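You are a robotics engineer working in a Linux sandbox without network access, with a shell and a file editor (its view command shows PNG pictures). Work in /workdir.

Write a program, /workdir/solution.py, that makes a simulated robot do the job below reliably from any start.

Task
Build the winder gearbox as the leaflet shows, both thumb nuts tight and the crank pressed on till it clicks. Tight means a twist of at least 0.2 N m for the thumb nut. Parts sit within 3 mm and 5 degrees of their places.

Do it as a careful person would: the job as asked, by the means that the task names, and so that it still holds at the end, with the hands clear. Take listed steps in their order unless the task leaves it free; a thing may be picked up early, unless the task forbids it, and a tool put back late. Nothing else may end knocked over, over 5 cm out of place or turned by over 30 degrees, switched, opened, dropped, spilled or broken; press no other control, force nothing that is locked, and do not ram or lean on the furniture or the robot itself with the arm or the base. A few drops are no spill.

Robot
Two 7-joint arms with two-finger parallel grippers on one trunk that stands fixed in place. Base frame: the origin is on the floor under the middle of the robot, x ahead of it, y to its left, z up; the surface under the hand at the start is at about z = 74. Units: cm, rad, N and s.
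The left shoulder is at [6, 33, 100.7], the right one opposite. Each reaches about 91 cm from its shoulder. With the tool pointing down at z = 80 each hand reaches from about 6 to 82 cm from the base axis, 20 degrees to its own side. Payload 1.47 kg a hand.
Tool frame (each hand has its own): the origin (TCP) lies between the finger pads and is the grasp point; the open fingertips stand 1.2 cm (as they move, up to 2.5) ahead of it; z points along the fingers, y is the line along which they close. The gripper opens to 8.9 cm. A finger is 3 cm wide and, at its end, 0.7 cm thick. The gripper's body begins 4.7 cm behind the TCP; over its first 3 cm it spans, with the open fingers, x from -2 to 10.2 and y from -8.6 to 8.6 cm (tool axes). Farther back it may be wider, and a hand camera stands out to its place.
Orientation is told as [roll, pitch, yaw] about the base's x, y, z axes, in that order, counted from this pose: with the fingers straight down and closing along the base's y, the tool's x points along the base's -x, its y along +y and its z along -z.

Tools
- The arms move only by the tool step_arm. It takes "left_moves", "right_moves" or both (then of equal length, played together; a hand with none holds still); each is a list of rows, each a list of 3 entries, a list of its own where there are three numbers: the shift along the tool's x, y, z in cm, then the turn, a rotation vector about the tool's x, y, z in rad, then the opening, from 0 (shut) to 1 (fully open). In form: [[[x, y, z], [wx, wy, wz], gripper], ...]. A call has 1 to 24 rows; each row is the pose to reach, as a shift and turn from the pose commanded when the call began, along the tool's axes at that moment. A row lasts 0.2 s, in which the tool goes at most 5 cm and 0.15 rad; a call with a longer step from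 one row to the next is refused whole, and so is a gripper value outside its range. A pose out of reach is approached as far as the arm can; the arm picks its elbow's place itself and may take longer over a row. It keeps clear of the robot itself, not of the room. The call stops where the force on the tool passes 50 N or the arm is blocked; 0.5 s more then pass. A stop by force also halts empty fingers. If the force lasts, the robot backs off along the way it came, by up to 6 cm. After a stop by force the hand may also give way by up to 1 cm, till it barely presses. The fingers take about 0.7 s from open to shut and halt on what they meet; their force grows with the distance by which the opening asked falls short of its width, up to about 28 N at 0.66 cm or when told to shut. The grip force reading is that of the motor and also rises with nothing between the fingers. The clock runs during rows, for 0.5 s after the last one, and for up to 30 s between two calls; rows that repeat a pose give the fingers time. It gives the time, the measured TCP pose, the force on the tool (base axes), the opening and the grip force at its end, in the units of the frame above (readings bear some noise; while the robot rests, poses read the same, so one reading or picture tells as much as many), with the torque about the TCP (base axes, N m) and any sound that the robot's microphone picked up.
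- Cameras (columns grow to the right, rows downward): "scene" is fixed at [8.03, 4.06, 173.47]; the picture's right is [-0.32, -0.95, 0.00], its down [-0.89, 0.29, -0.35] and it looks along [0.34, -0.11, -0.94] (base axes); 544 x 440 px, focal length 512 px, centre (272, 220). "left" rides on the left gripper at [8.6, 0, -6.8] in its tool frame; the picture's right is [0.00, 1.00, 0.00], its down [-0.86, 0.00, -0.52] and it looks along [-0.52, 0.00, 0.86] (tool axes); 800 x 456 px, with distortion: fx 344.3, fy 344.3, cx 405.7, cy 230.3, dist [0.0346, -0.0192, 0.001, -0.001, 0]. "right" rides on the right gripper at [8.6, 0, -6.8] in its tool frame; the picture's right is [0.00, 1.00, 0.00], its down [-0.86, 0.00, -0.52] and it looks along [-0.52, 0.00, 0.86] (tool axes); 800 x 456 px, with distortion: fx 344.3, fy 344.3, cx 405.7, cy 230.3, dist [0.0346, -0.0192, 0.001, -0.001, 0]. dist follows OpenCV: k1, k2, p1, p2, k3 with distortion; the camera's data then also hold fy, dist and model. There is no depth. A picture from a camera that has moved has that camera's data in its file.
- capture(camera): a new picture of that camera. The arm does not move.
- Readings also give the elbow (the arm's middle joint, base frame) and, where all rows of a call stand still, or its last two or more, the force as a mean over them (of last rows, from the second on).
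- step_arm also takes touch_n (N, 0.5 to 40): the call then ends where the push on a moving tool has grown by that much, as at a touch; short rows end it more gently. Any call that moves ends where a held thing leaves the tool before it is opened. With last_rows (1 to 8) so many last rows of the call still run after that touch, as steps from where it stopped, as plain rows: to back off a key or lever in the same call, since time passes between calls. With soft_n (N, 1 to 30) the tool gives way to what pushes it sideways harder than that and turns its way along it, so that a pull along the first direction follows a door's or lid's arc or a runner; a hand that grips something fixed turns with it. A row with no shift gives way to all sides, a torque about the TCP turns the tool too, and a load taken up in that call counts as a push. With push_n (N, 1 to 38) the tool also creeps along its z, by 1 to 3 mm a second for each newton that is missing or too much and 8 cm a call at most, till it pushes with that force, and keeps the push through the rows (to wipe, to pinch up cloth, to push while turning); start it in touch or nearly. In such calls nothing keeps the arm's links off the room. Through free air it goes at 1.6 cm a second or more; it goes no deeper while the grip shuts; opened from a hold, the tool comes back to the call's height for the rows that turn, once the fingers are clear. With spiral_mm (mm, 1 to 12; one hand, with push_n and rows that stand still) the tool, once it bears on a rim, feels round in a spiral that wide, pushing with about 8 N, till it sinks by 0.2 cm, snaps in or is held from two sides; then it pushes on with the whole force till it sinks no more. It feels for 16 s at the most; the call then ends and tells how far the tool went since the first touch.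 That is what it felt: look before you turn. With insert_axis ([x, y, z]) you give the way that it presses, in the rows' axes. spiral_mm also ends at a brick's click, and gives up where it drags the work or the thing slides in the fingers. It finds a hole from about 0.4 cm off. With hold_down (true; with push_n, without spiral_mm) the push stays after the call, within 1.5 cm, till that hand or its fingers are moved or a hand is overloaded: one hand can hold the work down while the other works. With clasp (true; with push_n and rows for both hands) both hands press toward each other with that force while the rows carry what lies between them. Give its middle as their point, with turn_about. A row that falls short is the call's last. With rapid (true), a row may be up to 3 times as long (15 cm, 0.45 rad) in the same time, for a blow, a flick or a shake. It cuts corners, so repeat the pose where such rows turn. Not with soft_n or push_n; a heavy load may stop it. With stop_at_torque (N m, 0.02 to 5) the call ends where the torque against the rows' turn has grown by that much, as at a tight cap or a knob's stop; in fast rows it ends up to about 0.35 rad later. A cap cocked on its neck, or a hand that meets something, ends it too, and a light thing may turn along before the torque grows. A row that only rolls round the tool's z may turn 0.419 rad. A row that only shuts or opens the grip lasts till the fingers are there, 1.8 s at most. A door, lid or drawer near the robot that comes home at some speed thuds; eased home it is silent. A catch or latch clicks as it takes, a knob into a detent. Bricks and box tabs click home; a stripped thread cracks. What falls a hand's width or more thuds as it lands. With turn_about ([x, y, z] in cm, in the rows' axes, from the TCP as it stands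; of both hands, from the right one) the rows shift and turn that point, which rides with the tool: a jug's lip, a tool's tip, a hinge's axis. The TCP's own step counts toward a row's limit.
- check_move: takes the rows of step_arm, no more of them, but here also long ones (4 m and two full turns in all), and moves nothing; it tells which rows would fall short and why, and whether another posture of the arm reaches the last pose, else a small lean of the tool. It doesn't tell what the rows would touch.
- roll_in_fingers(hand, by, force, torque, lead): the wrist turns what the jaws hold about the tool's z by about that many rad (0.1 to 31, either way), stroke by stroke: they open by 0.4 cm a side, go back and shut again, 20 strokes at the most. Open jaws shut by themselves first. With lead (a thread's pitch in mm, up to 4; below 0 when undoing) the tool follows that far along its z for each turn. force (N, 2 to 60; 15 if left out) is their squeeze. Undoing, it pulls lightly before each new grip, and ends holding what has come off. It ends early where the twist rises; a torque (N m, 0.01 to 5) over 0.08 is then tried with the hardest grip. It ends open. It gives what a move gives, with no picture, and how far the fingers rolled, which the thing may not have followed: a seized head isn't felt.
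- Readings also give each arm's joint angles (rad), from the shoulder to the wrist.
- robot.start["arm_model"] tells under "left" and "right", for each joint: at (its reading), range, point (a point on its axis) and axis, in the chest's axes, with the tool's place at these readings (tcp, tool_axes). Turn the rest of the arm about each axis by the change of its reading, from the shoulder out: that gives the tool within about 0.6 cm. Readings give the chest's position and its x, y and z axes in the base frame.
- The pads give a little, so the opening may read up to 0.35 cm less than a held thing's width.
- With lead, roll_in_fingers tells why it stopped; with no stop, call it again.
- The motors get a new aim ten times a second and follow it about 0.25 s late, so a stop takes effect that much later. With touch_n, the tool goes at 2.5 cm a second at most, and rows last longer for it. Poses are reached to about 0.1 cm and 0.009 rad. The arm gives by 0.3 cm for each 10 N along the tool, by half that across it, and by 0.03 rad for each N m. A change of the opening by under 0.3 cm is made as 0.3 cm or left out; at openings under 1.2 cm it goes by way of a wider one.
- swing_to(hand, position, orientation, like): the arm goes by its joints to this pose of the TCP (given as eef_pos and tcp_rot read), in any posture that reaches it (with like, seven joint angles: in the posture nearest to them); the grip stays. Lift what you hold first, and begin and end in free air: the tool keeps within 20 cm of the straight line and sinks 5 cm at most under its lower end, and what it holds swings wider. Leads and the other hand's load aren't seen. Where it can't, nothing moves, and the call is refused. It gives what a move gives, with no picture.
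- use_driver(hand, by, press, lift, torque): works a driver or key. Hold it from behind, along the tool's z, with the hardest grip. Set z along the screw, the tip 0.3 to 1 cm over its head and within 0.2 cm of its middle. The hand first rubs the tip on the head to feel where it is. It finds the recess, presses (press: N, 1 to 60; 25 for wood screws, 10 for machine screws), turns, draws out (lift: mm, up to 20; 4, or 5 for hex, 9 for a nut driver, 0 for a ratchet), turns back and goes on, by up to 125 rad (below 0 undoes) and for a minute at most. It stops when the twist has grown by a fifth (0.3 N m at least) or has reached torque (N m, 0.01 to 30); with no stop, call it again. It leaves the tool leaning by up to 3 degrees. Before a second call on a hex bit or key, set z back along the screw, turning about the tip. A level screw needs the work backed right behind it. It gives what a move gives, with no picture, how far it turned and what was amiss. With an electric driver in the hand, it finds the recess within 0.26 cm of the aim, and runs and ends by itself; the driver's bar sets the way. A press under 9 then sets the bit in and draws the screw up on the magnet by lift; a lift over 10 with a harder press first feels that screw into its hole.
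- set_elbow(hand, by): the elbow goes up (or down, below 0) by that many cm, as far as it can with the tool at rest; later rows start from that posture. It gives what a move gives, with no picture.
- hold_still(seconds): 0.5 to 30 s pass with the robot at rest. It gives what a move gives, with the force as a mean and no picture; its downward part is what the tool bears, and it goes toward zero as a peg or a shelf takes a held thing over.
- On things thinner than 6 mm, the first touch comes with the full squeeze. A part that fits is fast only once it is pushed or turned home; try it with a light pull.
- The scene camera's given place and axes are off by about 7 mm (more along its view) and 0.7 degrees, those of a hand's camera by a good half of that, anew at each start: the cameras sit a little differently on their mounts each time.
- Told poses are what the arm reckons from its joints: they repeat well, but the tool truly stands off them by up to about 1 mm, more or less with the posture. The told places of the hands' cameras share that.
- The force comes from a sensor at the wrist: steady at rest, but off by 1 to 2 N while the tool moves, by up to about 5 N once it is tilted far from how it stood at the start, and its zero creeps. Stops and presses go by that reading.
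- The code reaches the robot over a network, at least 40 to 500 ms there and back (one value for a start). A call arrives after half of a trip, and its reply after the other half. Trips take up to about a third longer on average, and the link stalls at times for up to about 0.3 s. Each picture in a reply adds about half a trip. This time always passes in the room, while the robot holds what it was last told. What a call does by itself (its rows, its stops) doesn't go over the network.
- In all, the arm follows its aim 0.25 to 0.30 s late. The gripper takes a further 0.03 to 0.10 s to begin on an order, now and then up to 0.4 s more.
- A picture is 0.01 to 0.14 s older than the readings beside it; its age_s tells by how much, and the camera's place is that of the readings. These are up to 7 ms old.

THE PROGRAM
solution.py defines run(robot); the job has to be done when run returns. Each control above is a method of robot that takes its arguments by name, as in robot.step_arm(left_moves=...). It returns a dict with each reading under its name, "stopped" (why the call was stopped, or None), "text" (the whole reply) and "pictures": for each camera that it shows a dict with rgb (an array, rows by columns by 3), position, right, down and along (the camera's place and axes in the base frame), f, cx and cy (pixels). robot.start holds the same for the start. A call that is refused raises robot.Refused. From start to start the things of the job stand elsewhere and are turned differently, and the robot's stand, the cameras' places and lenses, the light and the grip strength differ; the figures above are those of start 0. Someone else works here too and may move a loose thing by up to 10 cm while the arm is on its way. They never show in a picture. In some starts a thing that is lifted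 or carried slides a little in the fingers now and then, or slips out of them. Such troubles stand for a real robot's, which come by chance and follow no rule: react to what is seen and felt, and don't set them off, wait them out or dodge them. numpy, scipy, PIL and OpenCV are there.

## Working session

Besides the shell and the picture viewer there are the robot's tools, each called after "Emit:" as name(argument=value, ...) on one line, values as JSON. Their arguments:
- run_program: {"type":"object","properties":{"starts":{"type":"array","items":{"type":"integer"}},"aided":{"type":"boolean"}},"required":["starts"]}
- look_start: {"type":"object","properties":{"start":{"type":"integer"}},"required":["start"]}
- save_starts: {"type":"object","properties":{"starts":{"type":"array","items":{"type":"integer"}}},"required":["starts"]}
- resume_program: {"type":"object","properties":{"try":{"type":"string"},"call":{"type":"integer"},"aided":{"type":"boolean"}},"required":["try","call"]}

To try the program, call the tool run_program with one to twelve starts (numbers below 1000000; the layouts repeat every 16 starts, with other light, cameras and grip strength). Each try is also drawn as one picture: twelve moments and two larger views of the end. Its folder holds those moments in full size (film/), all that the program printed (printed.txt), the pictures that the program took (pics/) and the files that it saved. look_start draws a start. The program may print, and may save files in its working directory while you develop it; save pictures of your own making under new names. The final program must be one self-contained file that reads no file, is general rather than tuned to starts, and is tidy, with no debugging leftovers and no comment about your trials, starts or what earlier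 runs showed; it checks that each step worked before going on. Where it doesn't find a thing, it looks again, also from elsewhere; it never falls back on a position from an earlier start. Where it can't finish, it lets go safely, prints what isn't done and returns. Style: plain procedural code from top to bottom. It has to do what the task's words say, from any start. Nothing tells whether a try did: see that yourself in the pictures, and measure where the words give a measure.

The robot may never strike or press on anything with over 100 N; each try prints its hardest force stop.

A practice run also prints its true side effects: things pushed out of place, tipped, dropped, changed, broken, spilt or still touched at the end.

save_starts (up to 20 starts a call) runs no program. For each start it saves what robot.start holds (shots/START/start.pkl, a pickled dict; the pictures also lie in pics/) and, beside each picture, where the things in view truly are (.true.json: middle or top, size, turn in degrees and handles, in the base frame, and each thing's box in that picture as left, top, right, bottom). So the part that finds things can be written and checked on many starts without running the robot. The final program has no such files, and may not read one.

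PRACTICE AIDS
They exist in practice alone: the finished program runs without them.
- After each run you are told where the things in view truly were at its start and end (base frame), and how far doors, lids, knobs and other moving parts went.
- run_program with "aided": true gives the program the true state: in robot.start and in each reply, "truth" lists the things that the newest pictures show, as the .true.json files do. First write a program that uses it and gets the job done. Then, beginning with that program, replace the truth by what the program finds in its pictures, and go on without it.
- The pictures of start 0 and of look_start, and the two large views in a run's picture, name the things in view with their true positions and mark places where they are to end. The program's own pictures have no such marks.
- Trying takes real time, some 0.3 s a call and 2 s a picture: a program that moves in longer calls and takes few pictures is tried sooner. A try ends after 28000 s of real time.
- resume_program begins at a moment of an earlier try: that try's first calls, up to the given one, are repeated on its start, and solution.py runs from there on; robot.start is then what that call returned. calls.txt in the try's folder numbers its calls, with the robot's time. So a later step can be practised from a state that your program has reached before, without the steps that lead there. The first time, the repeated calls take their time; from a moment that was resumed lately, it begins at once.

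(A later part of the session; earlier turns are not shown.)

```bash
cd /workdir && cat > work/brief.sh <<'EOF'
#!/bin/bash
# brief.sh log : the log without the plain moves
grep -vE '^  view|^   at |^  #[0-9]+ [0-9]+s (swin|step) [lr] .* w [0-9.]+ *(q .*|\{.touch_n.: [0-9.]+\} *)?$' $1 | sed -e 's/stopped in row \([0-9]*\) ([a-z]* hand): the force on the tool changed by as much as was asked/touch\1/' -e 's/np.float64//g' -e 's/  */ /g' | cut -c1-${2:-170}
EOF
chmod +x work/brief.sh; work/brief.sh runs/016_start0/log.txt
```

```text
CHECKPOINT 0 call 39
PICK bearing [57.46 -9.368 74. ] [ 0. -0. 1.] 0.0 right fit -1.5707963267945846 [0. 0. 0.]
FIT bearing (3.63, 0, 1.5) right
 held was [-0.024 0. 2.744] [ 0.001 0. -1. ] 1.571 tool-aim [-0.108 0.015 0.004]
 fit bearing 0.91 [-0.115 0.004 2.744] [ 0.001 0. -1. ] 1.571
 fit bearing 0.87 [-0.148 0.004 2.765] [ 0.013 0. -1. ] 1.571
 held now [-0.115 0.004 2.744] [ 0.001 0. -1. ] 1.571
 base moves [0.045 0.02 ] -0.0009
 goal [ 48.391 -10.5 78.244]
 #58 96s step r [48.39, -10.62, 78.79] [0.0, -0.002, -1.571] F [0.0, -0.1, 0.2] Mz 0.02 w 1.37 {'touch_n': 3} touch10 
 TOP off -0.014
CHECKPOINT 1 call 59
PICK bearing [ 38.603 -14.894 74. ] [-0. -0. 1.] -0.0 left fit -2.6179938779923364 [ 0. -0. 0.]
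FIT bearing (0.0, 0, 1.5) left
 held was [0.021 0. 2.744] [ 0. -0. -1.] 0.523 tool-aim [-0.029 -0.021 0.005]
 fit bearing 0.92 [0.066 0.022 2.744] [ 0. -0. -1.] 0.523
 fit bearing 0.89 [-0.017 0.022 2.812] [ 0.017 -0. -1. ] 0.523
 held now [0.066 0.022 2.744] [ 0. -0. -1.] 0.523
 base moves [-0.002 -0.026] 0.0004
 goal [48.482 -7.071 78.244]
 #80 132s step l [48.53, -6.97, 78.79] [0.0, 0.0, -1.574] F [0.1, 0.0, 0.5] Mz -0.01 w 1.31 {'touch_n': 3} touch10 
 TOP off -0.014
CHECKPOINT 2 call 81
PICK bearing [ 51.905 -26.312 74. ] [-0. 0. 1.] 0.0 right fit 1.570796326795103 [-0. -0. 0.]
FIT bearing (-3.63, 0, 1.5) right
 held was [0.015 0. 2.759] [ 0.001 -0. -1. ] -1.572 tool-aim [-0.069 0.11 -0. ]
 fit bearing 1.0 [0.014 0.021 2.759] [ 0.001 -0. -1. ] -1.572
 fit bearing 1.0 [0.037 0.02 2.732] [ 0.003 -0. -1. ] -1.572
 held now [0.014 0.021 2.759] [ 0.001 -0. -1. ] -1.572
 base moves [-0.013 0.013] 0.0013
 goal [48.391 -3.347 78.258]
 #102 163s step r [48.37, -3.4, 78.78] [-0.002, 0.0, 1.574] F [-0.1, -0.1, 0.3] Mz 0.02 w 1.31 {'touch_n': 3} touch10 
 TOP off -0.024
CHECKPOINT 3 call 103
PICK spool pinion [47.425 18.319 74.312] [0. 0. 1.] 0.179 left fit -1.9155651078933293 [-0. 0. 0.]
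FIT spool pinion (3.63, 0, 1.4) left
 held was [-0.033 0. 5.713] [ 0.001 0. -1. ] 0.521 tool-aim [-0.064 0.089 0.043]
 fit spool pinion 0.94 [-0.024 0.004 5.713] [ 0.001 -0.001 -1. ] 0.027
 fit spool pinion 0.93 [-0.023 0.006 5.702] [ 0.004 -0.001 -1. ] 0.026
 held now [-0.024 0.004 5.713] [ 0.001 -0.001 -1. ] 0.027
 base moves [0. 0.006] -0.0023
 goal [ 48.493 -10.598 81.113]
 #118 194s step l [48.53, -10.61, 81.07] [0.002, 0.004, -1.569] F [0.0, -0.3, 0.5] Mz 0.01 w 1.44 {'touch_n': 3} touch16 
 #123 201s step l [48.52, -10.62, 83.82] [0.002, 0.004, -1.569] F [-0.1, 0.1, 0.6] Mz 0.0 w 0.0 {'touch_n': 3} touch11 
 TOP off -0.061
CHECKPOINT 4 call 124
PICK double gear [48.113 28.74 74.044] [-0. 0. 1.] -0.049 left fit -1.619845368677588 [-0. -0. 0.]
TROUBLE the double gear is not where it was
PICK double gear [54.667 29.539 74.207] [0.491 0.051 0.87 ] 1.544 left put down -2.9426666204685614 [ 0.072 -0.073 0. ]
PUT DOWN
 held was [-2.871 0. 6.706] [ 0.564 -0. -0.825] -1.572 tool-aim [-0.076 -0.02 -0.025]
 fit double gear 0.97 [-2.815 0.056 6.706] [ 0.565 -0.008 -0.825] -1.803
 fit double gear 0.98 [-2.873 0.055 6.653] [ 0.6 -0.008 -0.8 ] -1.796
 held now [-2.873 0.055 6.653] [ 0.6 -0.008 -0.8 ] -1.796
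 #145 232s step l [27.25, 3.04, 81.11] [-0.007, 0.642, 3.136] F [0.2, -0.3, 0.1] Mz 0.04 w 0.95 {'touch_n': 2} touch8 
PICK double gear [29. 3. 74.] [0. 0. 1.] 1.571 left fit -2.617993877991495 [0. 0. 0.]
FIT double gear (0.0, 0, 1.4) left
 held was [-0.007 0. 7.196] [ 0.001 -0. -1. ] -1.315 tool-aim [-0.044 0.007 0.048]
 fit double gear 0.93 [0.035 0.007 7.195] [ 0.001 -0. -1. ] -1.57
 fit double gear 0.95 [0.053 0.011 7.123] [ 0.011 -0.001 -1. ] -1.572
 held now [0.035 0.007 7.195] [ 0.001 -0. -1. ] -1.57
 base moves [ 0. -0.002] 0.0007
 goal [48.485 -7.03 82.595]
 #162 260s step l [48.51, -7.02, 82.52] [0.003, -0.002, -1.572] F [0.2, -0.3, 0.5] Mz 0.0 w 0.95 {'touch_n': 3} touch16 
 #167 267s step l [48.49, -7.02, 83.82] [0.003, -0.002, -1.572] F [0.1, 0.1, 0.5] Mz 0.0 w 0.0 {'touch_n': 3} touch10 
 TOP off -0.061
CHECKPOINT 5 call 168
PICK crank gear [67.754 23.093 74.092] [-0. 0. 1.] -0.096 left fit -1.667005968698171 [-0. -0. 0.]
FIT crank gear (-3.63, 0, 1.4) left
 held was [-0.008 0. 7.407] [-0. 0. -1.] 1.312 tool-aim [-0.104 -0.068 0.046]
 fit crank gear 0.92 [-0.014 0.012 7.407] [-0. 0. -1.] 1.31
 fit crank gear 0.92 [0.026 0.012 7.435] [-0.015 -0. -1. ] 1.311
 held now [-0.014 0.012 7.407] [-0. 0. -1.] 1.31
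 base moves [-0.02 -0.005] 0.0014
 goal [48.474 -3.377 82.807]
 #182 295s step l [48.53, -3.4, 83.83] [-0.002, 0.0, 1.574] F [-0.1, 0.1, 0.4] Mz 0.0 w 0.95 {'touch_n': 3} touch8 
 #183 301s step l [48.49, -3.39, 83.82] [-0.002, 0.0, 1.571] F [0.5, 0.2, 2.4] Mz 0.01 w 0.95 {'push_n': 3.5} 
 #184 302s step l [48.52, -3.4, 83.82] [-0.002, 0.004, 1.571] F [0.2, 0.0, 1.1] Mz 0.01 w 0.95 {'touch_n': 3} touch3 
 #185 308s step l [48.48, -3.31, 83.63] [0.002, -0.005, 1.574] F [0.8, 0.9, 0.2] Mz 0.0 w 0.95 {'push_n': 3.5} 
 #186 310s step l [48.51, -3.33, 82.92] [0.002, -0.005, 1.573] F [0.8, 1.1, -0.7] Mz 0.01 w 0.95 {'touch_n': 3} touch8 
 #191 318s step l [48.5, -3.41, 85.63] [-0.002, -0.003, 1.572] F [0.3, 0.0, 0.8] Mz 0.01 w 0.0 {'touch_n': 3} touch10 
 TOP off -0.101
CHECKPOINT 6 call 192
PICK spacer [37.378 -6.072 73.996] [ 0. -0. 1.] 0.0 left fit 0.7853981633989414 [0. 0. 0.]
FIT spacer (8.26, 0, 2.0) left
 held was [-0.004 0. 4.534] [ 0.001 -0. -1. ] -2.357 tool-aim [-0.071 -0.003 0.002]
 fit spacer 0.97 [-0.147 0.015 4.534] [ 0.001 -0. -1. ] -2.357
 fit spacer 0.96 [-0.151 0.015 4.541] [ 0.001 -0. -1. ] -2.357
 held now [-0.147 0.015 4.534] [ 0.001 -0. -1. ] -2.357
 base moves [ 0.021 -0.003] -0.002
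 goal [ 48.485 -15.117 80.534]
 #207 346s step l [48.56, -15.1, 80.54] [-0.002, 0.0, -1.569] F [0.5, -0.1, 0.5] Mz 0.01 w 1.6 {'touch_n': 3} touch24 
CHECKPOINT 7 call 209
PICK spacer [57.442 12.76 73.984] [-0. 0. 1.] -0.0 left fit -1.8325957145950331 [-0. -0. 0.]
FIT spacer (-8.26, 0, 2.0) left
 held was [0.005 0. 4.52 ] [ 0.002 0. -1. ] 1.309 tool-aim [-0.132 -0.087 -0.01 ]
 fit spacer 0.45 [0.023 0.012 4.52 ] [ 0.002 0. -1. ] 1.309
 fit spacer 0.52 [0.501 0.023 4.22 ] [-0.027 -0. -1. ] 1.309
 held now [0.501 0.023 4.22 ] [-0.027 -0. -1. ] 1.309
 base moves [-0.03 0.026] 0.0012
 goal [48.469 1.678 80.232]
 #223 369s step l [48.48, 1.63, 86.1] [-0.002, -0.024, 1.567] F [-0.2, 0.3, 0.6] Mz 0.0 w 1.6 {'touch_n': 3} touch3 
 #224 374s step l [48.58, 1.61, 86.1] [-0.003, -0.021, 1.567] F [0.1, -1.1, 2.9] Mz 0.0 w 1.6 {'push_n': 3.5} 
 #225 375s step l [48.48, 1.65, 86.1] [-0.002, -0.026, 1.567] F [-0.1, 0.1, 0.6] Mz 0.0 w 1.6 {'touch_n': 3} touch2 
 #226 381s step l [48.59, 1.67, 86.09] [-0.006, -0.023, 1.569] F [1.2, -0.4, 3.1] Mz 0.01 w 1.6 {'push_n': 3.5} 
 #227 382s step l [48.57, 1.69, 86.09] [0.0, -0.026, 1.567] F [0.0, 0.1, 0.8] Mz 0.0 w 1.6 {'touch_n': 3} touch2 
 #228 387s step l [48.52, 1.56, 85.16] [-0.003, -0.023, 1.573] F [1.5, -2.5, 1.0] Mz 0.01 w 1.6 {'push_n': 3.5} 
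 #229 389s step l [48.5, 1.56, 84.96] [-0.007, -0.019, 1.571] F [2.2, -3.2, -0.5] Mz 0.01 w 1.6 {'touch_n': 3} touch3 
TROUBLE the spacer does not go in
FIT spacer (-8.26, 0, 2.0) left
 held was [0.501 0.023 4.22 ] [-0.027 -0. -1. ] 1.309 tool-aim [-0.155 -0.076 0.039]
 fit spacer 0.24 [0.385 0.027 4.22 ] [-0.027 -0. -1. ] 1.309
 fit spacer 0.54 [1.087 0.042 4.03 ] [-0.178 -0. -0.984] 1.313
 held now [1.087 0.042 4.03 ] [-0.178 -0. -0.984] 1.313
 base moves [-0.051 0.026] 0.0046
 goal [48.398 1.665 80.159]
 #235 395s step l [48.39, 1.66, 86.11] [-0.002, -0.178, 1.575] F [0.2, 0.1, 0.6] Mz 0.02 w 1.6 {'touch_n': 3} touch2 
 #236 401s step l [48.5, 1.7, 86.09] [-0.006, -0.176, 1.576] F [0.3, 0.2, 3.1] Mz 0.01 w 1.6 {'push_n': 3.5} 
 #237 402s step l [48.49, 1.71, 86.09] [-0.002, -0.178, 1.575] F [-0.1, 0.2, 0.2] Mz 0.0 w 1.6 {'touch_n': 3} touch2 
 #238 408s step l [48.53, 1.72, 86.09] [-0.007, -0.175, 1.576] F [1.2, -0.3, 3.2] Mz 0.01 w 1.6 {'push_n': 3.5} 
 #239 409s step l [48.51, 1.73, 86.09] [-0.002, -0.178, 1.574] F [0.1, 0.2, 0.3] Mz 0.02 w 1.6 {'touch_n': 3} touch2 
 #240 414s step l [48.54, 1.78, 86.09] [-0.006, -0.178, 1.578] F [1.4, 0.8, 4.3] Mz 0.02 w 1.6 {'push_n': 3.5} 
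 #241 415s step l [48.5, 1.77, 86.09] [-0.006, -0.178, 1.58] F [0.5, 0.3, 0.9] Mz 0.02 w 1.6 {'touch_n': 3} touch2 
TROUBLE the spacer does not go in
FIT spacer (-8.26, 0, 2.0) left
 held was [1.087 0.042 4.03 ] [-0.178 -0. -0.984] 1.313 tool-aim [-0.071 -0.113 0.033]
 fit spacer 0.57 [1.09 0.034 4.03 ] [-0.179 -0. -0.984] 1.313
 fit spacer 0.57 [0.771 0.03 4.251] [-0.165 -0. -0.986] 1.312
 held now [0.771 0.03 4.251] [-0.165 -0. -0.986] 1.312
 base moves [ 0.022 -0.023] -0.0003
 goal [48.411 1.351 80.32 ]
 #247 422s step l [48.46, 1.31, 86.1] [-0.002, -0.166, 1.576] F [0.4, -0.1, 0.2] Mz 0.01 w 1.6 {'touch_n': 3} touch3 
 #248 427s step l [48.53, 1.37, 86.1] [-0.005, -0.164, 1.578] F [1.3, 0.1, 3.3] Mz 0.03 w 1.6 {'push_n': 3.5} 
 #249 428s step l [48.41, 1.36, 86.1] [-0.001, -0.166, 1.576] F [0.8, 0.3, 0.2] Mz 0.03 w 1.6 {'touch_n': 3} touch3 
 #250 434s step l [48.57, 1.49, 86.08] [-0.005, -0.162, 1.58] F [1.2, -0.3, 3.5] Mz 0.01 w 1.6 {'push_n': 3.5} 
 #251 435s step l [48.47, 1.56, 86.08] [-0.007, -0.162, 1.581] F [0.5, 0.1, 0.8] Mz 0.01 w 1.6 {'touch_n': 3} touch3 
 #252 441s step l [48.47, 1.38, 85.2] [-0.003, -0.157, 1.576] F [1.0, -3.9, 1.8] Mz 0.01 w 1.6 {'push_n': 3.5} 
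 #253 442s step l [48.46, 1.38, 85.07] [-0.003, -0.157, 1.578] F [2.1, -2.5, -1.2] Mz 0.01 w 1.6 {'touch_n': 3} touch3 
TROUBLE the spacer does not go in
```

```bash
cd /workdir; ls; ls src work runs; wc -l src/*.py; cat src/10_geometry.py src/20_shapes.py
```

```text
pics
runs
shots
solution.py
src
start0
work
runs:
002_start0
003_start0
004_start0
005_start0
006_start0
007_start0
008_start0
008_start1
008_start2
009_start16
009_start18
009_start20
009_start21
009_start22
009_start26
009_start27
009_start29
010_start0
010_start22
011_start0
012_start0
013_start0
014_start0
015_start0
016_start0

src:
10_geometry.py
20_shapes.py
30_views.py
35_finding.py
40_arm.py
45_room.py
50_moves.py
55_survey.py
60_fetching.py
70_fitting.py

work:
a.py
brief.sh
build.sh
c_left0.npy
c_right0.npy
cal_l.py
cal_off.py
dev.py
e1.py
e2.py
e3.py
e4.py
e5.py
e6.py
e7.py
e8.py
fake.py
leaf0.png
leaf1.png
leaf2.png
leaf3.png
leaf4.png
leaf5.png
leaf6.png
lib0.py
lib1.py
m.png
m2.png
meas.py
mont.py
rs.sh
sc0.png
sc1.png
sc2.png
sc3.png
wrap.py
   94 src/10_geometry.py
  101 src/20_shapes.py
  225 src/30_views.py
  152 src/35_finding.py
   75 src/40_arm.py
   85 src/45_room.py
  189 src/50_moves.py
  179 src/55_survey.py
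  357 src/60_fetching.py
  101 src/70_fitting.py
 1558 total
"""Builds the winder gearbox: bearings, gears, spacers, plate, thumb nuts and crank."""
import cv2
import numpy as np
from scipy.optimize import least_squares
from scipy.spatial import cKDTree
from scipy.spatial.transform import Rotation

# ---------------------------------------------------------------------------------------------
# Frames (4 x 4 matrices; cm and rad)
# ---------------------------------------------------------------------------------------------

UP = np.array([0.0, 0.0, 1.0])
FINGERS_DOWN = np.diag([-1.0, 1.0, -1.0])


def unit(v):
    return np.asarray(v, float) / max(np.linalg.norm(v), 1e-9)


def wrap(angle):
    return (angle + np.pi) % (2 * np.pi) - np.pi


def cross(a, b):
    return np.array([a[1] * b[2] - a[2] * b[1], a[2] * b[0] - a[0] * b[2], a[0] * b[1] - a[1] * b[0]])


def turn(rotvec):
    return cv2.Rodrigues(np.asarray(rotvec, float))[0]


def rotvec_of(R):
    return Rotation.from_matrix(R).as_rotvec()


def turn_between(a, b):
    """The shortest rotation that takes the unit vector a to the unit vector b."""
    axis = cross(a, b)
    if np.linalg.norm(axis) < 1e-9 and a @ b < 0:
        return turn(np.pi * unit(cross(a, [0.6, 0.8, 0.1])))
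    return turn(unit(axis) * np.arctan2(np.linalg.norm(axis), a @ b))


def angle_between(a, b):
    return np.arctan2(np.linalg.norm(cross(a, b)), a @ b)


def heading(v):
    return np.arctan2(v[1], v[0])


def level(angle):
    return np.array([np.cos(angle), np.sin(angle), 0.0])


def frame(place=(0, 0, 0), axes=None):
    T = np.eye(4)
    T[:3, 3] = place
    if axes is not None:
        T[:3, :3] = axes
    return T


def inverse(T):
    return frame(-T[:3, :3].T @ T[:3, 3], T[:3, :3].T)


def apply(T, points):
    return np.asarray(points, float) @ T[:3, :3].T + T[:3, 3]


def shifted(T, by):
    return frame(T[:3, 3] + by, T[:3, :3])


def turned(T, R, pivot):
    return frame(pivot + R @ (T[:3, 3] - pivot), R @ T[:3, :3])


def mean_pose(poses):
    poses = np.array(poses)
    return frame(poses[:, :3, 3].mean(0), Rotation.from_matrix(poses[:, :3, :3]).mean().as_matrix())


def tool_axes(yaw, lean=(0, 0, 0)):
    """Fingers down and turned by yaw, then leaned by a level rotation vector."""
    return turn(lean) @ turn(UP * yaw) @ FINGERS_DOWN


def yaw_and_lean(axes):
    lean = turn_between(UP, -axes[:, 2])
    return heading((lean.T @ axes @ FINGERS_DOWN)[:, 0]), rotvec_of(lean)


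# ---------------------------------------------------------------------------------------------
# The parts. Each has its origin in the middle of its underside and its axis along z.
# ---------------------------------------------------------------------------------------------

TABLE_Z = 74.0
SEAT_PITCH, STUD_PITCH = 3.63, 8.26
SOLE_TOP, BLOCK_TOP, STUD_TOP = 1.0, 2.0, 7.5
DOT_SIDE, DOT_TOP = -3.33, 1.03
GEARS = ("spool pinion", "double gear", "crank gear")


def circle(radius, z, x=0.0, y=0.0, count=32):
    a = np.arange(count) * 2 * np.pi / count
    return np.c_[x + radius * np.cos(a), y + radius * np.sin(a), np.full(count, z)]


def drum(radius, z0, z1, x=0.0, bevel=0.0):
    rings = [circle(radius, z0 + bevel, x), circle(radius, z1 - bevel, x)]
    if bevel:
        rings += [circle(radius - bevel, z0, x), circle(radius - bevel, z1, x)]
    return np.vstack(rings)


def slab(length, width, corner, z0, z1):
    return np.vstack([circle(corner, z, sx * (length / 2 - corner), sy * (width / 2 - corner), 20)
                      for z in (z0, z1) for sx in (-1, 1) for sy in (-1, 1)])


def wheel(count, tip, z0, z1):
    """A disc and its teeth, which run to a ridge at both ends."""
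    root = tip - 0.45
    tooth = [(r, side * half, z) for r, half in ((root - 0.05, 0.19), (tip - 0.2, 0.15), (tip, 0.08))
             for side in (-1, 1) for z in (z0 + 0.15, z1 - 0.15)]
    tooth += [(r, 0.0, z) for r in (root, tip) for z in (z0, z1)]
    return [drum(root, z0, z1)] + [np.array(tooth) @ turn(UP * 2 * np.pi * k / count).T for k in range(count)]


def shaft(length):
    return [drum(0.485, 0, length, bevel=0.1), drum(0.7, 0.9, 4.55)]


# Convex pieces whose union is the part.
PIECES = {
    "bearing": [drum(1.3, 0, 0.8)],
    "thumb nut": [drum(1.33, 0, 1.2)],
    "spacer": [drum(0.8, 0, 4.0)],
    "spool pinion": shaft(6.05) + wheel(12, 1.38, 1.2, 2.2),
    "double gear": shaft(6.05) + wheel(24, 2.6, 1.2, 2.2) + wheel(12, 1.38, 2.1, 3.6),
    "crank gear": shaft(7.9) + wheel(24, 2.6, 2.45, 3.45),
    "plate": [slab(18.8, 4.4, 1.0, 0, 0.9)],
    "crank": [drum(1.0, 0, 1.2), np.vstack([drum(1.0, 1.2, 2.1), drum(0.8, 1.2, 2.1, 4.2)]),
              drum(0.72, 2.1, 4.6, 4.2, bevel=0.15)],
}
# The same with smooth wheels.
BULK = dict(PIECES, **{"spool pinion": shaft(6.05) + [drum(1.33, 1.2, 2.2)],
                       "double gear": shaft(6.05) + [drum(2.55, 1.2, 2.2), drum(1.33, 2.2, 3.6)],
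                       "crank gear": shaft(7.9) + [drum(2.55, 2.45, 3.45)]})
COLOUR = {"bearing": "red", "thumb nut": "brass", "spacer": "white", "spool pinion": "yellow",
          "double gear": "teal", "crank gear": "orange", "plate": "purple", "crank": "orange"}
TEETH = {"spool pinion": 12, "double gear": 12, "crank gear": 24}

# The base's x runs from its CRANK end to its SPOOL end, its coloured dots lie toward -y.
SOLE = slab(21.95, 8.93, 0.5, 0, SOLE_TOP)
BLOCK = slab(18.8, 4.4, 1.0, SOLE_TOP, BLOCK_TOP)
STUDS = [drum(0.42, BLOCK_TOP, STUD_TOP, side * STUD_PITCH) for side in (-1, 1)]
DOTS = {"orange": -SEAT_PITCH, "teal": 0.0, "yellow": SEAT_PITCH}


def body_of(kind):
    return np.vstack(BULK[kind])


def height_of(kind):
    return body_of(kind)[:, 2].max()


def fingertip(width):
    """How far the fingertips stand ahead of the TCP at this opening."""
    return np.sqrt(5.5 ** 2 - (width / 2 - 0.93) ** 2) - 2.99


def gripper_boxes(width):
    """The gripper as boxes (lowest corner, highest corner) in the tool frame, fingers first."""
    tip, y = fingertip(width), width / 2
    half = [((-1.5, y, tip - 4.1), (1.5, y + 0.7, tip)),
            ((-0.8, y, tip - 4.2), (0.8, y + 1.3, tip - 1.0)),
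            ((-1.5, y + 0.1, -5.0), (1.5, y + 1.8, tip - 4.0)),
            ((-0.8, y + 1.0, -7.0), (0.8, y + 3.4, tip - 5.0)),
            ((-0.8, y + 2.0, -8.5), (0.8, min(y + 5.1, 8.7), tip - 6.2))]
    mirrored = [((lo[0], -hi[1], lo[2]), (hi[0], -lo[1], hi[2])) for lo, hi in half]
    body = [((-2.6, -5.2, -8.0), (2.6, 5.2, -4.7)), ((-3.9, -5.2, -17.0), (3.9, 5.2, -8.0)),
            ((-5.9, -1.8, -12.4), (-3.0, 1.8, -8.0)), ((7.0, -1.4, -10.2), (10.6, 1.4, -6.4)),
            ((3.0, -0.6, -13.0), (8.0, 0.6, -9.0))]
    return np.array(half + mirrored + body, float)


def box_corners(boxes):
    pick = np.array([(i, j, k) for i in (0, 1) for j in (0, 1) for k in (0, 1)])
    return boxes[:, pick, np.arange(3)]
```

```bash
cd /workdir; cat src/30_views.py src/35_finding.py
```

```text
# ---------------------------------------------------------------------------------------------
# Pictures, and fitting a shape's outline to their edges
# ---------------------------------------------------------------------------------------------

# Middle and half width of the hue (degrees), and the least saturation.
HUES = {"red": (0, 15, 0.28), "orange": (24, 12, 0.30), "brass": (42, 13, 0.38), "yellow": (48, 14, 0.36),
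        "teal": (186, 20, 0.22), "purple": (260, 32, 0.22)}


def make_view(picture, correction, balance, tool, width):
    told = frame(picture["position"],
                 Rotation.from_matrix(np.array([picture[k] for k in ("right", "down", "along")]).T).as_matrix())
    rgb = cv2.GaussianBlur(picture["rgb"].astype(np.float32) / 255, (0, 0), 0.6) * np.float32(balance)
    lens = np.array([[picture["f"], 0, picture["cx"]], [0, picture.get("fy", picture["f"]), picture["cy"]], [0, 0, 1]])
    return {"told": told, "pose": told @ correction, "rgb": rgb, "lens": lens,
            "dist": np.array(picture.get("dist", np.zeros(5)), float), "tool": tool, "width": width, "maps": {}}


def white_balance(views):
    """The gains that make the brightest things in the views, paper for the most part, a light grey."""
    colours = np.vstack([view["rgb"][::4, ::4].reshape(-1, 3) for view in views])
    lightness = colours.min(1)
    return [0.76, 0.75, 0.735] / np.median(colours[lightness >= np.percentile(lightness, 93)], 0)


def project(view, points):
    X = (np.asarray(points, float) - view["pose"][:3, 3]) @ view["pose"][:3, :3]
    depth = np.maximum(X[..., 2], 0.5)
    x, y = X[..., 0] / depth, X[..., 1] / depth
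    k1, k2, p1, p2, k3 = view["dist"]
    r2 = np.minimum(x * x + y * y, 2.2)
    gain = 1 + r2 * (k1 + r2 * (k2 + r2 * k3))
    K = view["lens"]
    return np.stack([(x * gain + 2 * p1 * x * y + p2 * (r2 + 2 * x * x)) * K[0, 0] + K[0, 2],
                     (y * gain + p1 * (r2 + 2 * y * y) + 2 * p2 * x * y) * K[1, 1] + K[1, 2]], -1)


def rays(view, pixels):
    x = cv2.undistortPoints(np.array(pixels, float).reshape(-1, 1, 2), view["lens"], view["dist"]).reshape(-1, 2)
    return np.c_[x, np.ones(len(x))] @ view["pose"][:3, :3].T


def on_plane(view, pixels, z):
    eye, d = view["pose"][:3, 3], rays(view, pixels)
    return eye + d * (z - eye[2]) / np.minimum(d[:, 2:], -1e-3)


def in_picture(view, pixels, margin=0):
    rows, columns = view["rgb"].shape[:2]
    return ((pixels[..., 0] >= margin) & (pixels[..., 0] <= columns - 1 - margin)
            & (pixels[..., 1] >= margin) & (pixels[..., 1] <= rows - 1 - margin))


def sample(image, pixels):
    grid = np.asarray(pixels, np.float32).reshape(len(pixels), -1, 2)
    values = cv2.remap(image, grid[..., 0], grid[..., 1], cv2.INTER_LINEAR, borderMode=cv2.BORDER_REPLICATE)
    return values.reshape(pixels.shape[:-1] + image.shape[2:])


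def ramp(x, low, high):
    return np.clip((x - low) / (high - low), 0, 1)


def colour_map(view, colour):
    """How well each pixel matches a colour, from 0 to 1."""
    maps = view["maps"]
    if "hsv" not in maps:
        maps["hsv"] = cv2.split(cv2.cvtColor(view["rgb"], cv2.COLOR_RGB2HSV))
    if colour not in maps:
        hue, saturation, value = maps["hsv"]
        if colour in HUES:
            middle, half, least = HUES[colour]
            off = np.abs((hue - middle + 180) % 360 - 180)
            maps[colour] = (ramp(off, half + 4, half - 4) * ramp(saturation, 0.6 * least, 1.4 * least)
                            * ramp(value, 0.03, 0.08))
        elif colour == "green":
            r, g, b = cv2.split(view["rgb"] + 0.02)
            maps[colour] = ramp(np.log(g / np.maximum(r, b)), 0.04, 0.14)
        elif colour == "grey":
            maps[colour] = 1 - colour_map(view, "green")
        elif colour == "bright":
            maps[colour] = np.log(view["rgb"].mean(2) + 0.04)
        elif colour == "dark":
            maps[colour] = -colour_map(view, "bright")
        elif colour == "white":
            maps[colour] = 0.6 * np.log(view["rgb"].min(2) + 0.04) - 0.5 * colour_map(view, "green")
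    return maps[colour]


def draw_pieces(mask, view, T, pieces, origin=(0, 0), scale=1.0):
    for piece in pieces:
        pixels = (project(view, apply(T, piece)) - origin) * scale
        hull = cv2.convexHull(np.clip(pixels * 16, -1e6, 1e6).astype(np.int32))
        cv2.fillConvexPoly(mask, hull, 1, cv2.LINE_8, 4)
    return mask


def hidden_mask(view, blockers=()):
    """The pixels behind the hand's own fingers or behind other shapes, given as (pose, pieces)."""
    if "fingers" not in view["maps"]:
        view["maps"]["fingers"] = draw_pieces(np.zeros(view["rgb"].shape[:2], np.uint8), view, view["tool"],
                                              box_corners(gripper_boxes(view["width"])[:11]))
    mask = view["maps"]["fingers"].copy()
    for T, pieces in blockers:
        draw_pieces(mask, view, T, pieces)
    return cv2.dilate(mask, np.ones((5, 5), np.uint8))


def silhouette(view, T, pieces, covered_by=(), spacing=2.5):
    """Points of the pieces (in their own frame) on their outline in the picture, with outward normals."""
    starts, ends = [], []
    for piece in pieces:
        hull = cv2.convexHull(project(view, apply(T, piece)).astype(np.float32), returnPoints=False).ravel()
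        starts.append(piece[hull])
        ends.append(piece[np.roll(hull, -1)])
    starts, ends = np.vstack(starts), np.vstack(ends)
    a, b = project(view, apply(T, starts)), project(view, apply(T, ends))
    length = np.linalg.norm(b - a, axis=1) + 1e-9
    passed = np.cumsum(length)
    marks = np.arange(spacing / 2, passed[-1], max(spacing, passed[-1] / 3000))
    edge = np.searchsorted(passed, marks)
    points = ends[edge] + (starts - ends)[edge] * ((passed[edge] - marks) / length[edge])[:, None]
    normals = ((b - a) / length[:, None])[edge][:, ::-1] * [1, -1]
    if len(pieces) + len(covered_by) > 1:
        pixels = project(view, apply(T, points))
        low = np.clip(pixels.min(0) - 4, -50, 900)
        size = ((np.clip(pixels.max(0) + 4, low + 1, 950) - low) * 3).astype(int) + 1
        mask = draw_pieces(np.zeros(size[::-1], np.uint8), view, T, list(pieces) + list(covered_by), low, 3)
        free = np.ones(len(points), bool)
        for out in (0.6, 2.0):
            at = np.clip(np.round((pixels + normals * out - low) * 3).astype(int), 0, size - 1)
            free &= mask[at[:, 1], at[:, 0]] == 0
        points, normals = points[free], normals[free]
    return points, normals


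def ring_edge(view, T, radius, z, x=0.0, y=0.0, inward=False):
    points, normals = silhouette(view, T, [circle(radius, z, x, y, 64)], spacing=2.0)
    return points, -normals if inward else normals


def outline(view, kind, T):
    """The edges that a shape shows, as (points, normals, the colour on their inner side)."""
    if kind == "base":
        points, normals = silhouette(view, T, [SOLE], STUDS + [BLOCK], 10.0)
        upper = points[:, 2] > SOLE_TOP - 0.01
        return ([ring_edge(view, T, 0.49, DOT_TOP, x, DOT_SIDE) + (colour,) for colour, x in DOTS.items()]
                + [silhouette(view, T, [BLOCK], STUDS, 8.0) + ("dark",), (points[upper], normals[upper], "grey")])
    height = PIECES[kind][0][:, 2].max()
    face = height if apply(inverse(T), view["pose"][:3, 3])[2] > height / 2 else 0.0
    if kind == "bearing":
        seal = abs(face - 0.015)
        return [ring_edge(view, T, 1.11, seal) + ("red",), ring_edge(view, T, 0.7, seal, inward=True) + ("red",)]
    if kind == "thumb nut":
        return [ring_edge(view, T, 1.3, face) + ("bright",), ring_edge(view, T, 0.41, face, inward=True) + ("bright",)]
    if kind == "spacer":
        return [silhouette(view, T, PIECES[kind]) + ("white",), ring_edge(view, T, 0.43, face, inward=True) + ("bright",)]
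    if kind == "crank":
        hub, arm, handle = PIECES[kind]
        return [silhouette(view, T, [hub, arm], [handle]) + ("orange",),
                silhouette(view, T, [handle], [hub, arm]) + ("dark",)]
    return [silhouette(view, T, PIECES[kind], spacing=6.0 if kind == "plate" else 2.0) + (COLOUR[kind],)]


def find_edges(view, pixels, normals, colour, reach):
    """Along each normal: the offset at which the colour ends, and whether it does end there."""
    steps = np.arange(-reach - 3, reach + 3.1, 0.5)
    line = pixels[:, None] + normals[:, None] * steps[:, None]
    profile = sample(colour_map(view, colour), line)
    drop = profile[:, 4:-8] - profile[:, 8:-4]
    best = np.argmax(drop * np.exp(-0.5 * (steps[6:-6] / reach) ** 2), 1)
    rows = np.arange(len(pixels))
    found = drop[rows, best] > (0.25 if colour in HUES else 0.10)
    window = sample(view["rgb"], line)[rows[:, None], best[:, None] + 6 + np.arange(-4, 5)]
    change = np.einsum("nkc,nc->nk", np.diff(window, axis=1), window[:, -1] - window[:, 0])
    weight = np.maximum(change, 0) ** 2 + 1e-12
    return steps[best + 6] + weight @ np.arange(-1.75, 2, 0.5) / weight.sum(1), found


def match_outline(view, kind, T, hidden, reach):
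    """The outline's visible points, their normals, the edge pixels found for them and which were found."""
    matches = [(np.zeros((0, 3)), np.zeros((0, 2)), np.zeros((0, 2)), np.zeros(0, bool))]
    for points, normals, colour in outline(view, kind, T):
        pixels = project(view, apply(T, points))
        seen = in_picture(view, pixels, 4)
        seen[seen] = hidden[pixels[seen, 1].astype(int), pixels[seen, 0].astype(int)] == 0
        if seen.any():
            offset, found = find_edges(view, pixels[seen], normals[seen], colour, reach)
            matches.append((points[seen], normals[seen], pixels[seen] + normals[seen] * offset[:, None], found))
    return [np.concatenate(column) for column in zip(*matches)]


def fit_pose(views, kind, T, doubt, reaches=(8, 4, 2, 2), axes=None, pivot=None, blockers=()):
    """Moves a shape onto its edges in the views. doubt: how far the pose may be off, as shifts along and
    turns about the axes. Returns the pose, the share of the outline that fits and its count of points."""
    axes = T[:3, :3] if axes is None else axes
    pivot = apply(T, PIECES[kind][0].mean(0) if kind in PIECES else np.zeros(3)) if pivot is None else pivot
    doubt = np.maximum(np.array(doubt, float), 1e-6)
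    hidden = [hidden_mask(view, blockers) for view in views]

    def moved(d):
        return shifted(turned(T, turn(axes @ d[3:]), pivot), axes @ d[:3])

    def misses(d, matches):
        pose = moved(d)
        return np.concatenate([((project(view, apply(pose, points)) - edges) * normals).sum(1)
                               for view, (points, normals, edges, _) in zip(views, matches)])

    d = np.zeros(6)
    for reach in reaches:
        matches = [match_outline(view, kind, moved(d), mask, reach) for view, mask in zip(views, hidden)]
        found = np.concatenate([m[3] for m in matches])
        if found.sum() < 8:
            return T, 0.0, len(found)
        miss = misses(d, matches)
        J = np.stack([misses(d + 1e-4 * e, matches) - miss for e in np.eye(6)], 1) / 1e-4
        step = np.zeros(6)
        for scale in (reach, reach / 2, reach / 4, reach / 4):
            weight = found / (1 + ((miss + J @ step) / max(scale, 0.5)) ** 2) ** 2
            step = -np.linalg.solve(J.T @ (J * weight[:, None]) + np.diag(doubt ** -2),
                                    J.T @ (weight * miss) + d / doubt ** 2)
        d = d + step
    return moved(d), np.mean(found & (np.abs(misses(d, matches)) < 1.0)), len(found)


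# ---------------------------------------------------------------------------------------------
# Finding the base and the parts in pictures
# ---------------------------------------------------------------------------------------------

# The tilts (degrees, about its x) in which each part can rest, and the area (cm2) that its colour covers.
RESTS = {"bearing": (0,), "thumb nut": (0,), "spacer": (0, 90), "spool pinion": (0, 103), "double gear": (0, 31, 118),
         "crank gear": (0, 50, 116), "plate": (0,), "crank": (90, -90)}
AREAS = {"bearing": (0.6, 4), "thumb nut": (2, 11), "spacer": (1.2, 11), "spool pinion": (3, 16), "double gear": (8, 34),
         "crank gear": (8, 36), "plate": (25, 130), "crank": (3, 16)}


def patch_map(view, colour):
    """Like colour_map; white counts where it stands out from its surroundings."""
    if colour != "white":
        return colour_map(view, colour)
    if "white patches" not in view["maps"]:
        size = int(3.2 * view["lens"][0, 0] / max(view["pose"][2, 3] - TABLE_Z - 4, 8)) | 1
        raised = cv2.morphologyEx(colour_map(view, colour), cv2.MORPH_TOPHAT, np.ones((size, size), np.uint8))
        view["maps"]["white patches"] = ramp(raised, 0.2, 0.5) * ramp(view["maps"]["hsv"][1], 0.36, 0.22)
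    return view["maps"]["white patches"]


def patches(view, colour, z, least, most):
    """The middles (pixels) of the patches of a colour that would cover such an area at height z."""
    mask = ((patch_map(view, colour) > 0.5) & (hidden_mask(view) == 0)).astype(np.uint8)
    _, _, stats, middles = cv2.connectedComponentsWithStats(cv2.morphologyEx(mask, cv2.MORPH_CLOSE, np.ones((3, 3), np.uint8)))
    if len(middles) < 2:
        return np.zeros((0, 2))
    d = rays(view, middles[1:])
    depth = (z - view["pose"][2, 3]) / np.minimum(d[:, 2], -1e-3)
    area = stats[1:, cv2.CC_STAT_AREA] * (depth / view["lens"][0, 0]) ** 2 / np.linalg.norm(d, axis=1)
    return middles[1:][(area > least) & (area < most) & (stats[1:, cv2.CC_STAT_AREA] >= 6)]


def spot_base(view):
    """The base's pose by its three coloured dots in one view, or None."""
    z = TABLE_Z + DOT_TOP
    dots = [patches(view, colour, z, 0.2, 1.3) for colour in DOTS]
    if min(map(len, dots)) == 0:
        return None
    first, middle, last = [on_plane(view, pixels, z) for pixels in dots]
    best, least = None, 0.55
    for a, b, c in [(a, b, c) for a in first for b in middle for c in last if np.linalg.norm(a - b) < 1.2 * SEAT_PITCH]:
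        if abs(np.linalg.norm(c - a) - 2 * SEAT_PITCH) < 0.5 and np.linalg.norm((a + c) / 2 - b) < 0.25:
            axes = turn(UP * heading(c - a))
            guess = frame(b - axes @ [0, DOT_SIDE, DOT_TOP], axes)
            T, share, count = fit_pose([view], "base", guess, (0.3, 0.3, 0.4, 0.01, 0.01, 0.03), (5, 3, 2))
            if share > least and count > 50:
                best, least = T, share
    return best


def calibrate(views):
    """How one hand's camera really sits on its mount, and the base's pose as that hand finds it."""
    sightings = [(view, T) for view, T in zip(views, map(spot_base, views)) if T is not None]
    if len(sightings) < 3:
        return None
    first, x = sightings[-1][1], np.zeros(9)
    doubt = np.array([0.5] * 3 + [0.006] * 3 + [2, 2, 0.1])

    def poses(x):
        return (frame(x[:3], turn(x[3:6])),
                frame((first[0, 3] + x[6], first[1, 3] + x[7], TABLE_Z), turn(UP * (heading(first[:, 0]) + x[8]))))

    def misses(x, matches):
        (correction, base), result = poses(x), [3 * x / doubt]
        for (view, _), (points, normals, edges, found) in zip(sightings, matches):
            pixels = project(dict(view, pose=view["told"] @ correction), apply(base, points))
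            result.append(((pixels - edges) * normals).sum(1)[found])
        return np.concatenate(result)

    matches = [match_outline(view, "base", T, hidden_mask(view), 2) for view, T in sightings]
    return poses(least_squares(misses, x, loss="soft_l1", x_scale=doubt, args=(matches,)).x)


def inner_points(kind):
    """Points of a part that show its colour from any side."""
    if kind in ("bearing", "thumb nut"):
        return circle(0.87, PIECES[kind][0][:, 2].max(), count=12)
    if kind == "spacer":
        return np.vstack([circle(0.62, 4.0, count=8)] + [circle(0.35, z, count=3) for z in (0.5, 1.5, 2.5, 3.2)])
    pieces = BULK[kind][:2] if kind == "crank" else BULK[kind]
    points = np.vstack([p - 0.25 * np.clip((p - p.mean(0)) / (np.ptp(p, axis=0) / 2), -1, 1) for p in pieces])
    return np.vstack([points[::7]] + [(p[::31] + p.mean(0)) / 2 for p in pieces])


def resting_poses(kind):
    """The ways in which a part can rest on the table, each with the middle of its colour over the origin."""
    poses = []
    for tilt in RESTS[kind]:
        for yaw in np.arange(24) * np.pi / 12 if tilt or kind in ("plate", "crank") else [0.0]:
            R = turn(UP * yaw) @ turn([np.radians(tilt), 0, 0])
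            middle = R @ inner_points(kind).mean(0)
            poses.append(frame((-middle[0], -middle[1], TABLE_Z - (body_of(kind) @ R[2]).min()), R))
    return np.array(poses)


def middle_of(kind, T):
    return apply(T, inner_points(kind).mean(0))


def refine(views, kind, T, slack=1.0, blockers=()):
    """Fits a resting part closely, its teeth too. Returns its pose and the share of its outline that fits."""
    lean, height = 0.06 * (kind == "crank"), 0.15 * (kind in GEARS + ("crank", "spacer"))
    axes = np.array([T[:3, 0], cross(UP, T[:3, 0]), UP]).T
    fits = []
    for phase in np.arange(0, 2 * np.pi / TEETH[kind] - 0.01, np.pi / 24) if kind in TEETH else [0.0]:
        guess = T @ frame(axes=turn(UP * phase))
        if T[2, 2] > 0.999 or kind == "crank":
            doubt = (slack, slack, height, lean, lean, 0.2 if kind in GEARS + ("plate", "crank") else 0)
            fits.append(fit_pose(views, kind, guess, doubt, (8, 4, 2, 2), axes, middle_of(kind, T), blockers))
        else:
            doubt = (slack, slack, slack, 0.15, 0.15, 0.2 if kind in GEARS else 0)
            fits.append(fit_pose(views, kind, guess, doubt, (8, 4, 2, 2), None, middle_of(kind, T), blockers))
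    return max(fits, key=lambda fit: fit[1])[:2]


def find_parts(views, kind, most, allowed):
    """Up to so many parts of a kind, the likeliest first, as (pose, score). allowed(places) tells
    where one may be."""
    rests, inner = resting_poses(kind), inner_points(kind)
    heights = rests[:, 2, :3] @ inner.mean(0) + rests[:, 2, 3]
    guesses = [np.zeros((0, 4, 4))]
    for view in views:
        for pixel in patches(view, COLOUR[kind], heights.mean(), *AREAS[kind]):
            eye, d = view["pose"][:3, 3], rays(view, pixel)[0]
            places = eye + d * (heights[:, None] - eye[2]) / d[2]
            poses = rests.copy()
            poses[:, :2, 3] += places[:, :2]
            guesses.append(poses[allowed(places)])
    guesses = np.concatenate(guesses)
    if len(guesses) == 0:
        return []
    points = inner @ guesses[:, :3, :3].transpose(0, 2, 1) + guesses[:, None, :3, 3]
    hits, sights = [], []
    for view in views:
        pixels = project(view, points)
        near = 25 / np.maximum(np.linalg.norm(points.mean(1) - view["pose"][:3, 3], axis=1), 25)
        seen = near[:, None] * in_picture(view, pixels) * (sample(hidden_mask(view), pixels) == 0)
        hits.append((seen * sample(patch_map(view, COLOUR[kind]), pixels)).mean(1))
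        sights.append(seen.mean(1))
    score, middles, found = np.sum(hits, 0) / (np.sum(sights, 0) + 0.1), points.mean(1), []
    while score.max() > 0.3 and len(found) < most + 3:
        here = np.linalg.norm(middles - middles[score.argmax()], axis=1) < (6 if kind == "plate" else 2.2)
        best_views = [views[k] for k in np.argsort([-hit[score.argmax()] for hit in hits])[:4]]
        upright = guesses[:, 2, 2] > 0.999
        picks = {np.argmax(score * group) for group in (here & upright, here & ~upright) if (score * group).max() > 0.3}
        fits = [refine(best_views, kind, guesses[k]) + (score[k],) for k in picks]
        T, share, colour = max(fits, key=lambda fit: fit[1] * fit[2])
        found.append((T, np.sqrt(share * colour)))
        score[here] = 0
    return sorted(found, key=lambda fit: -fit[1])[:most]
```

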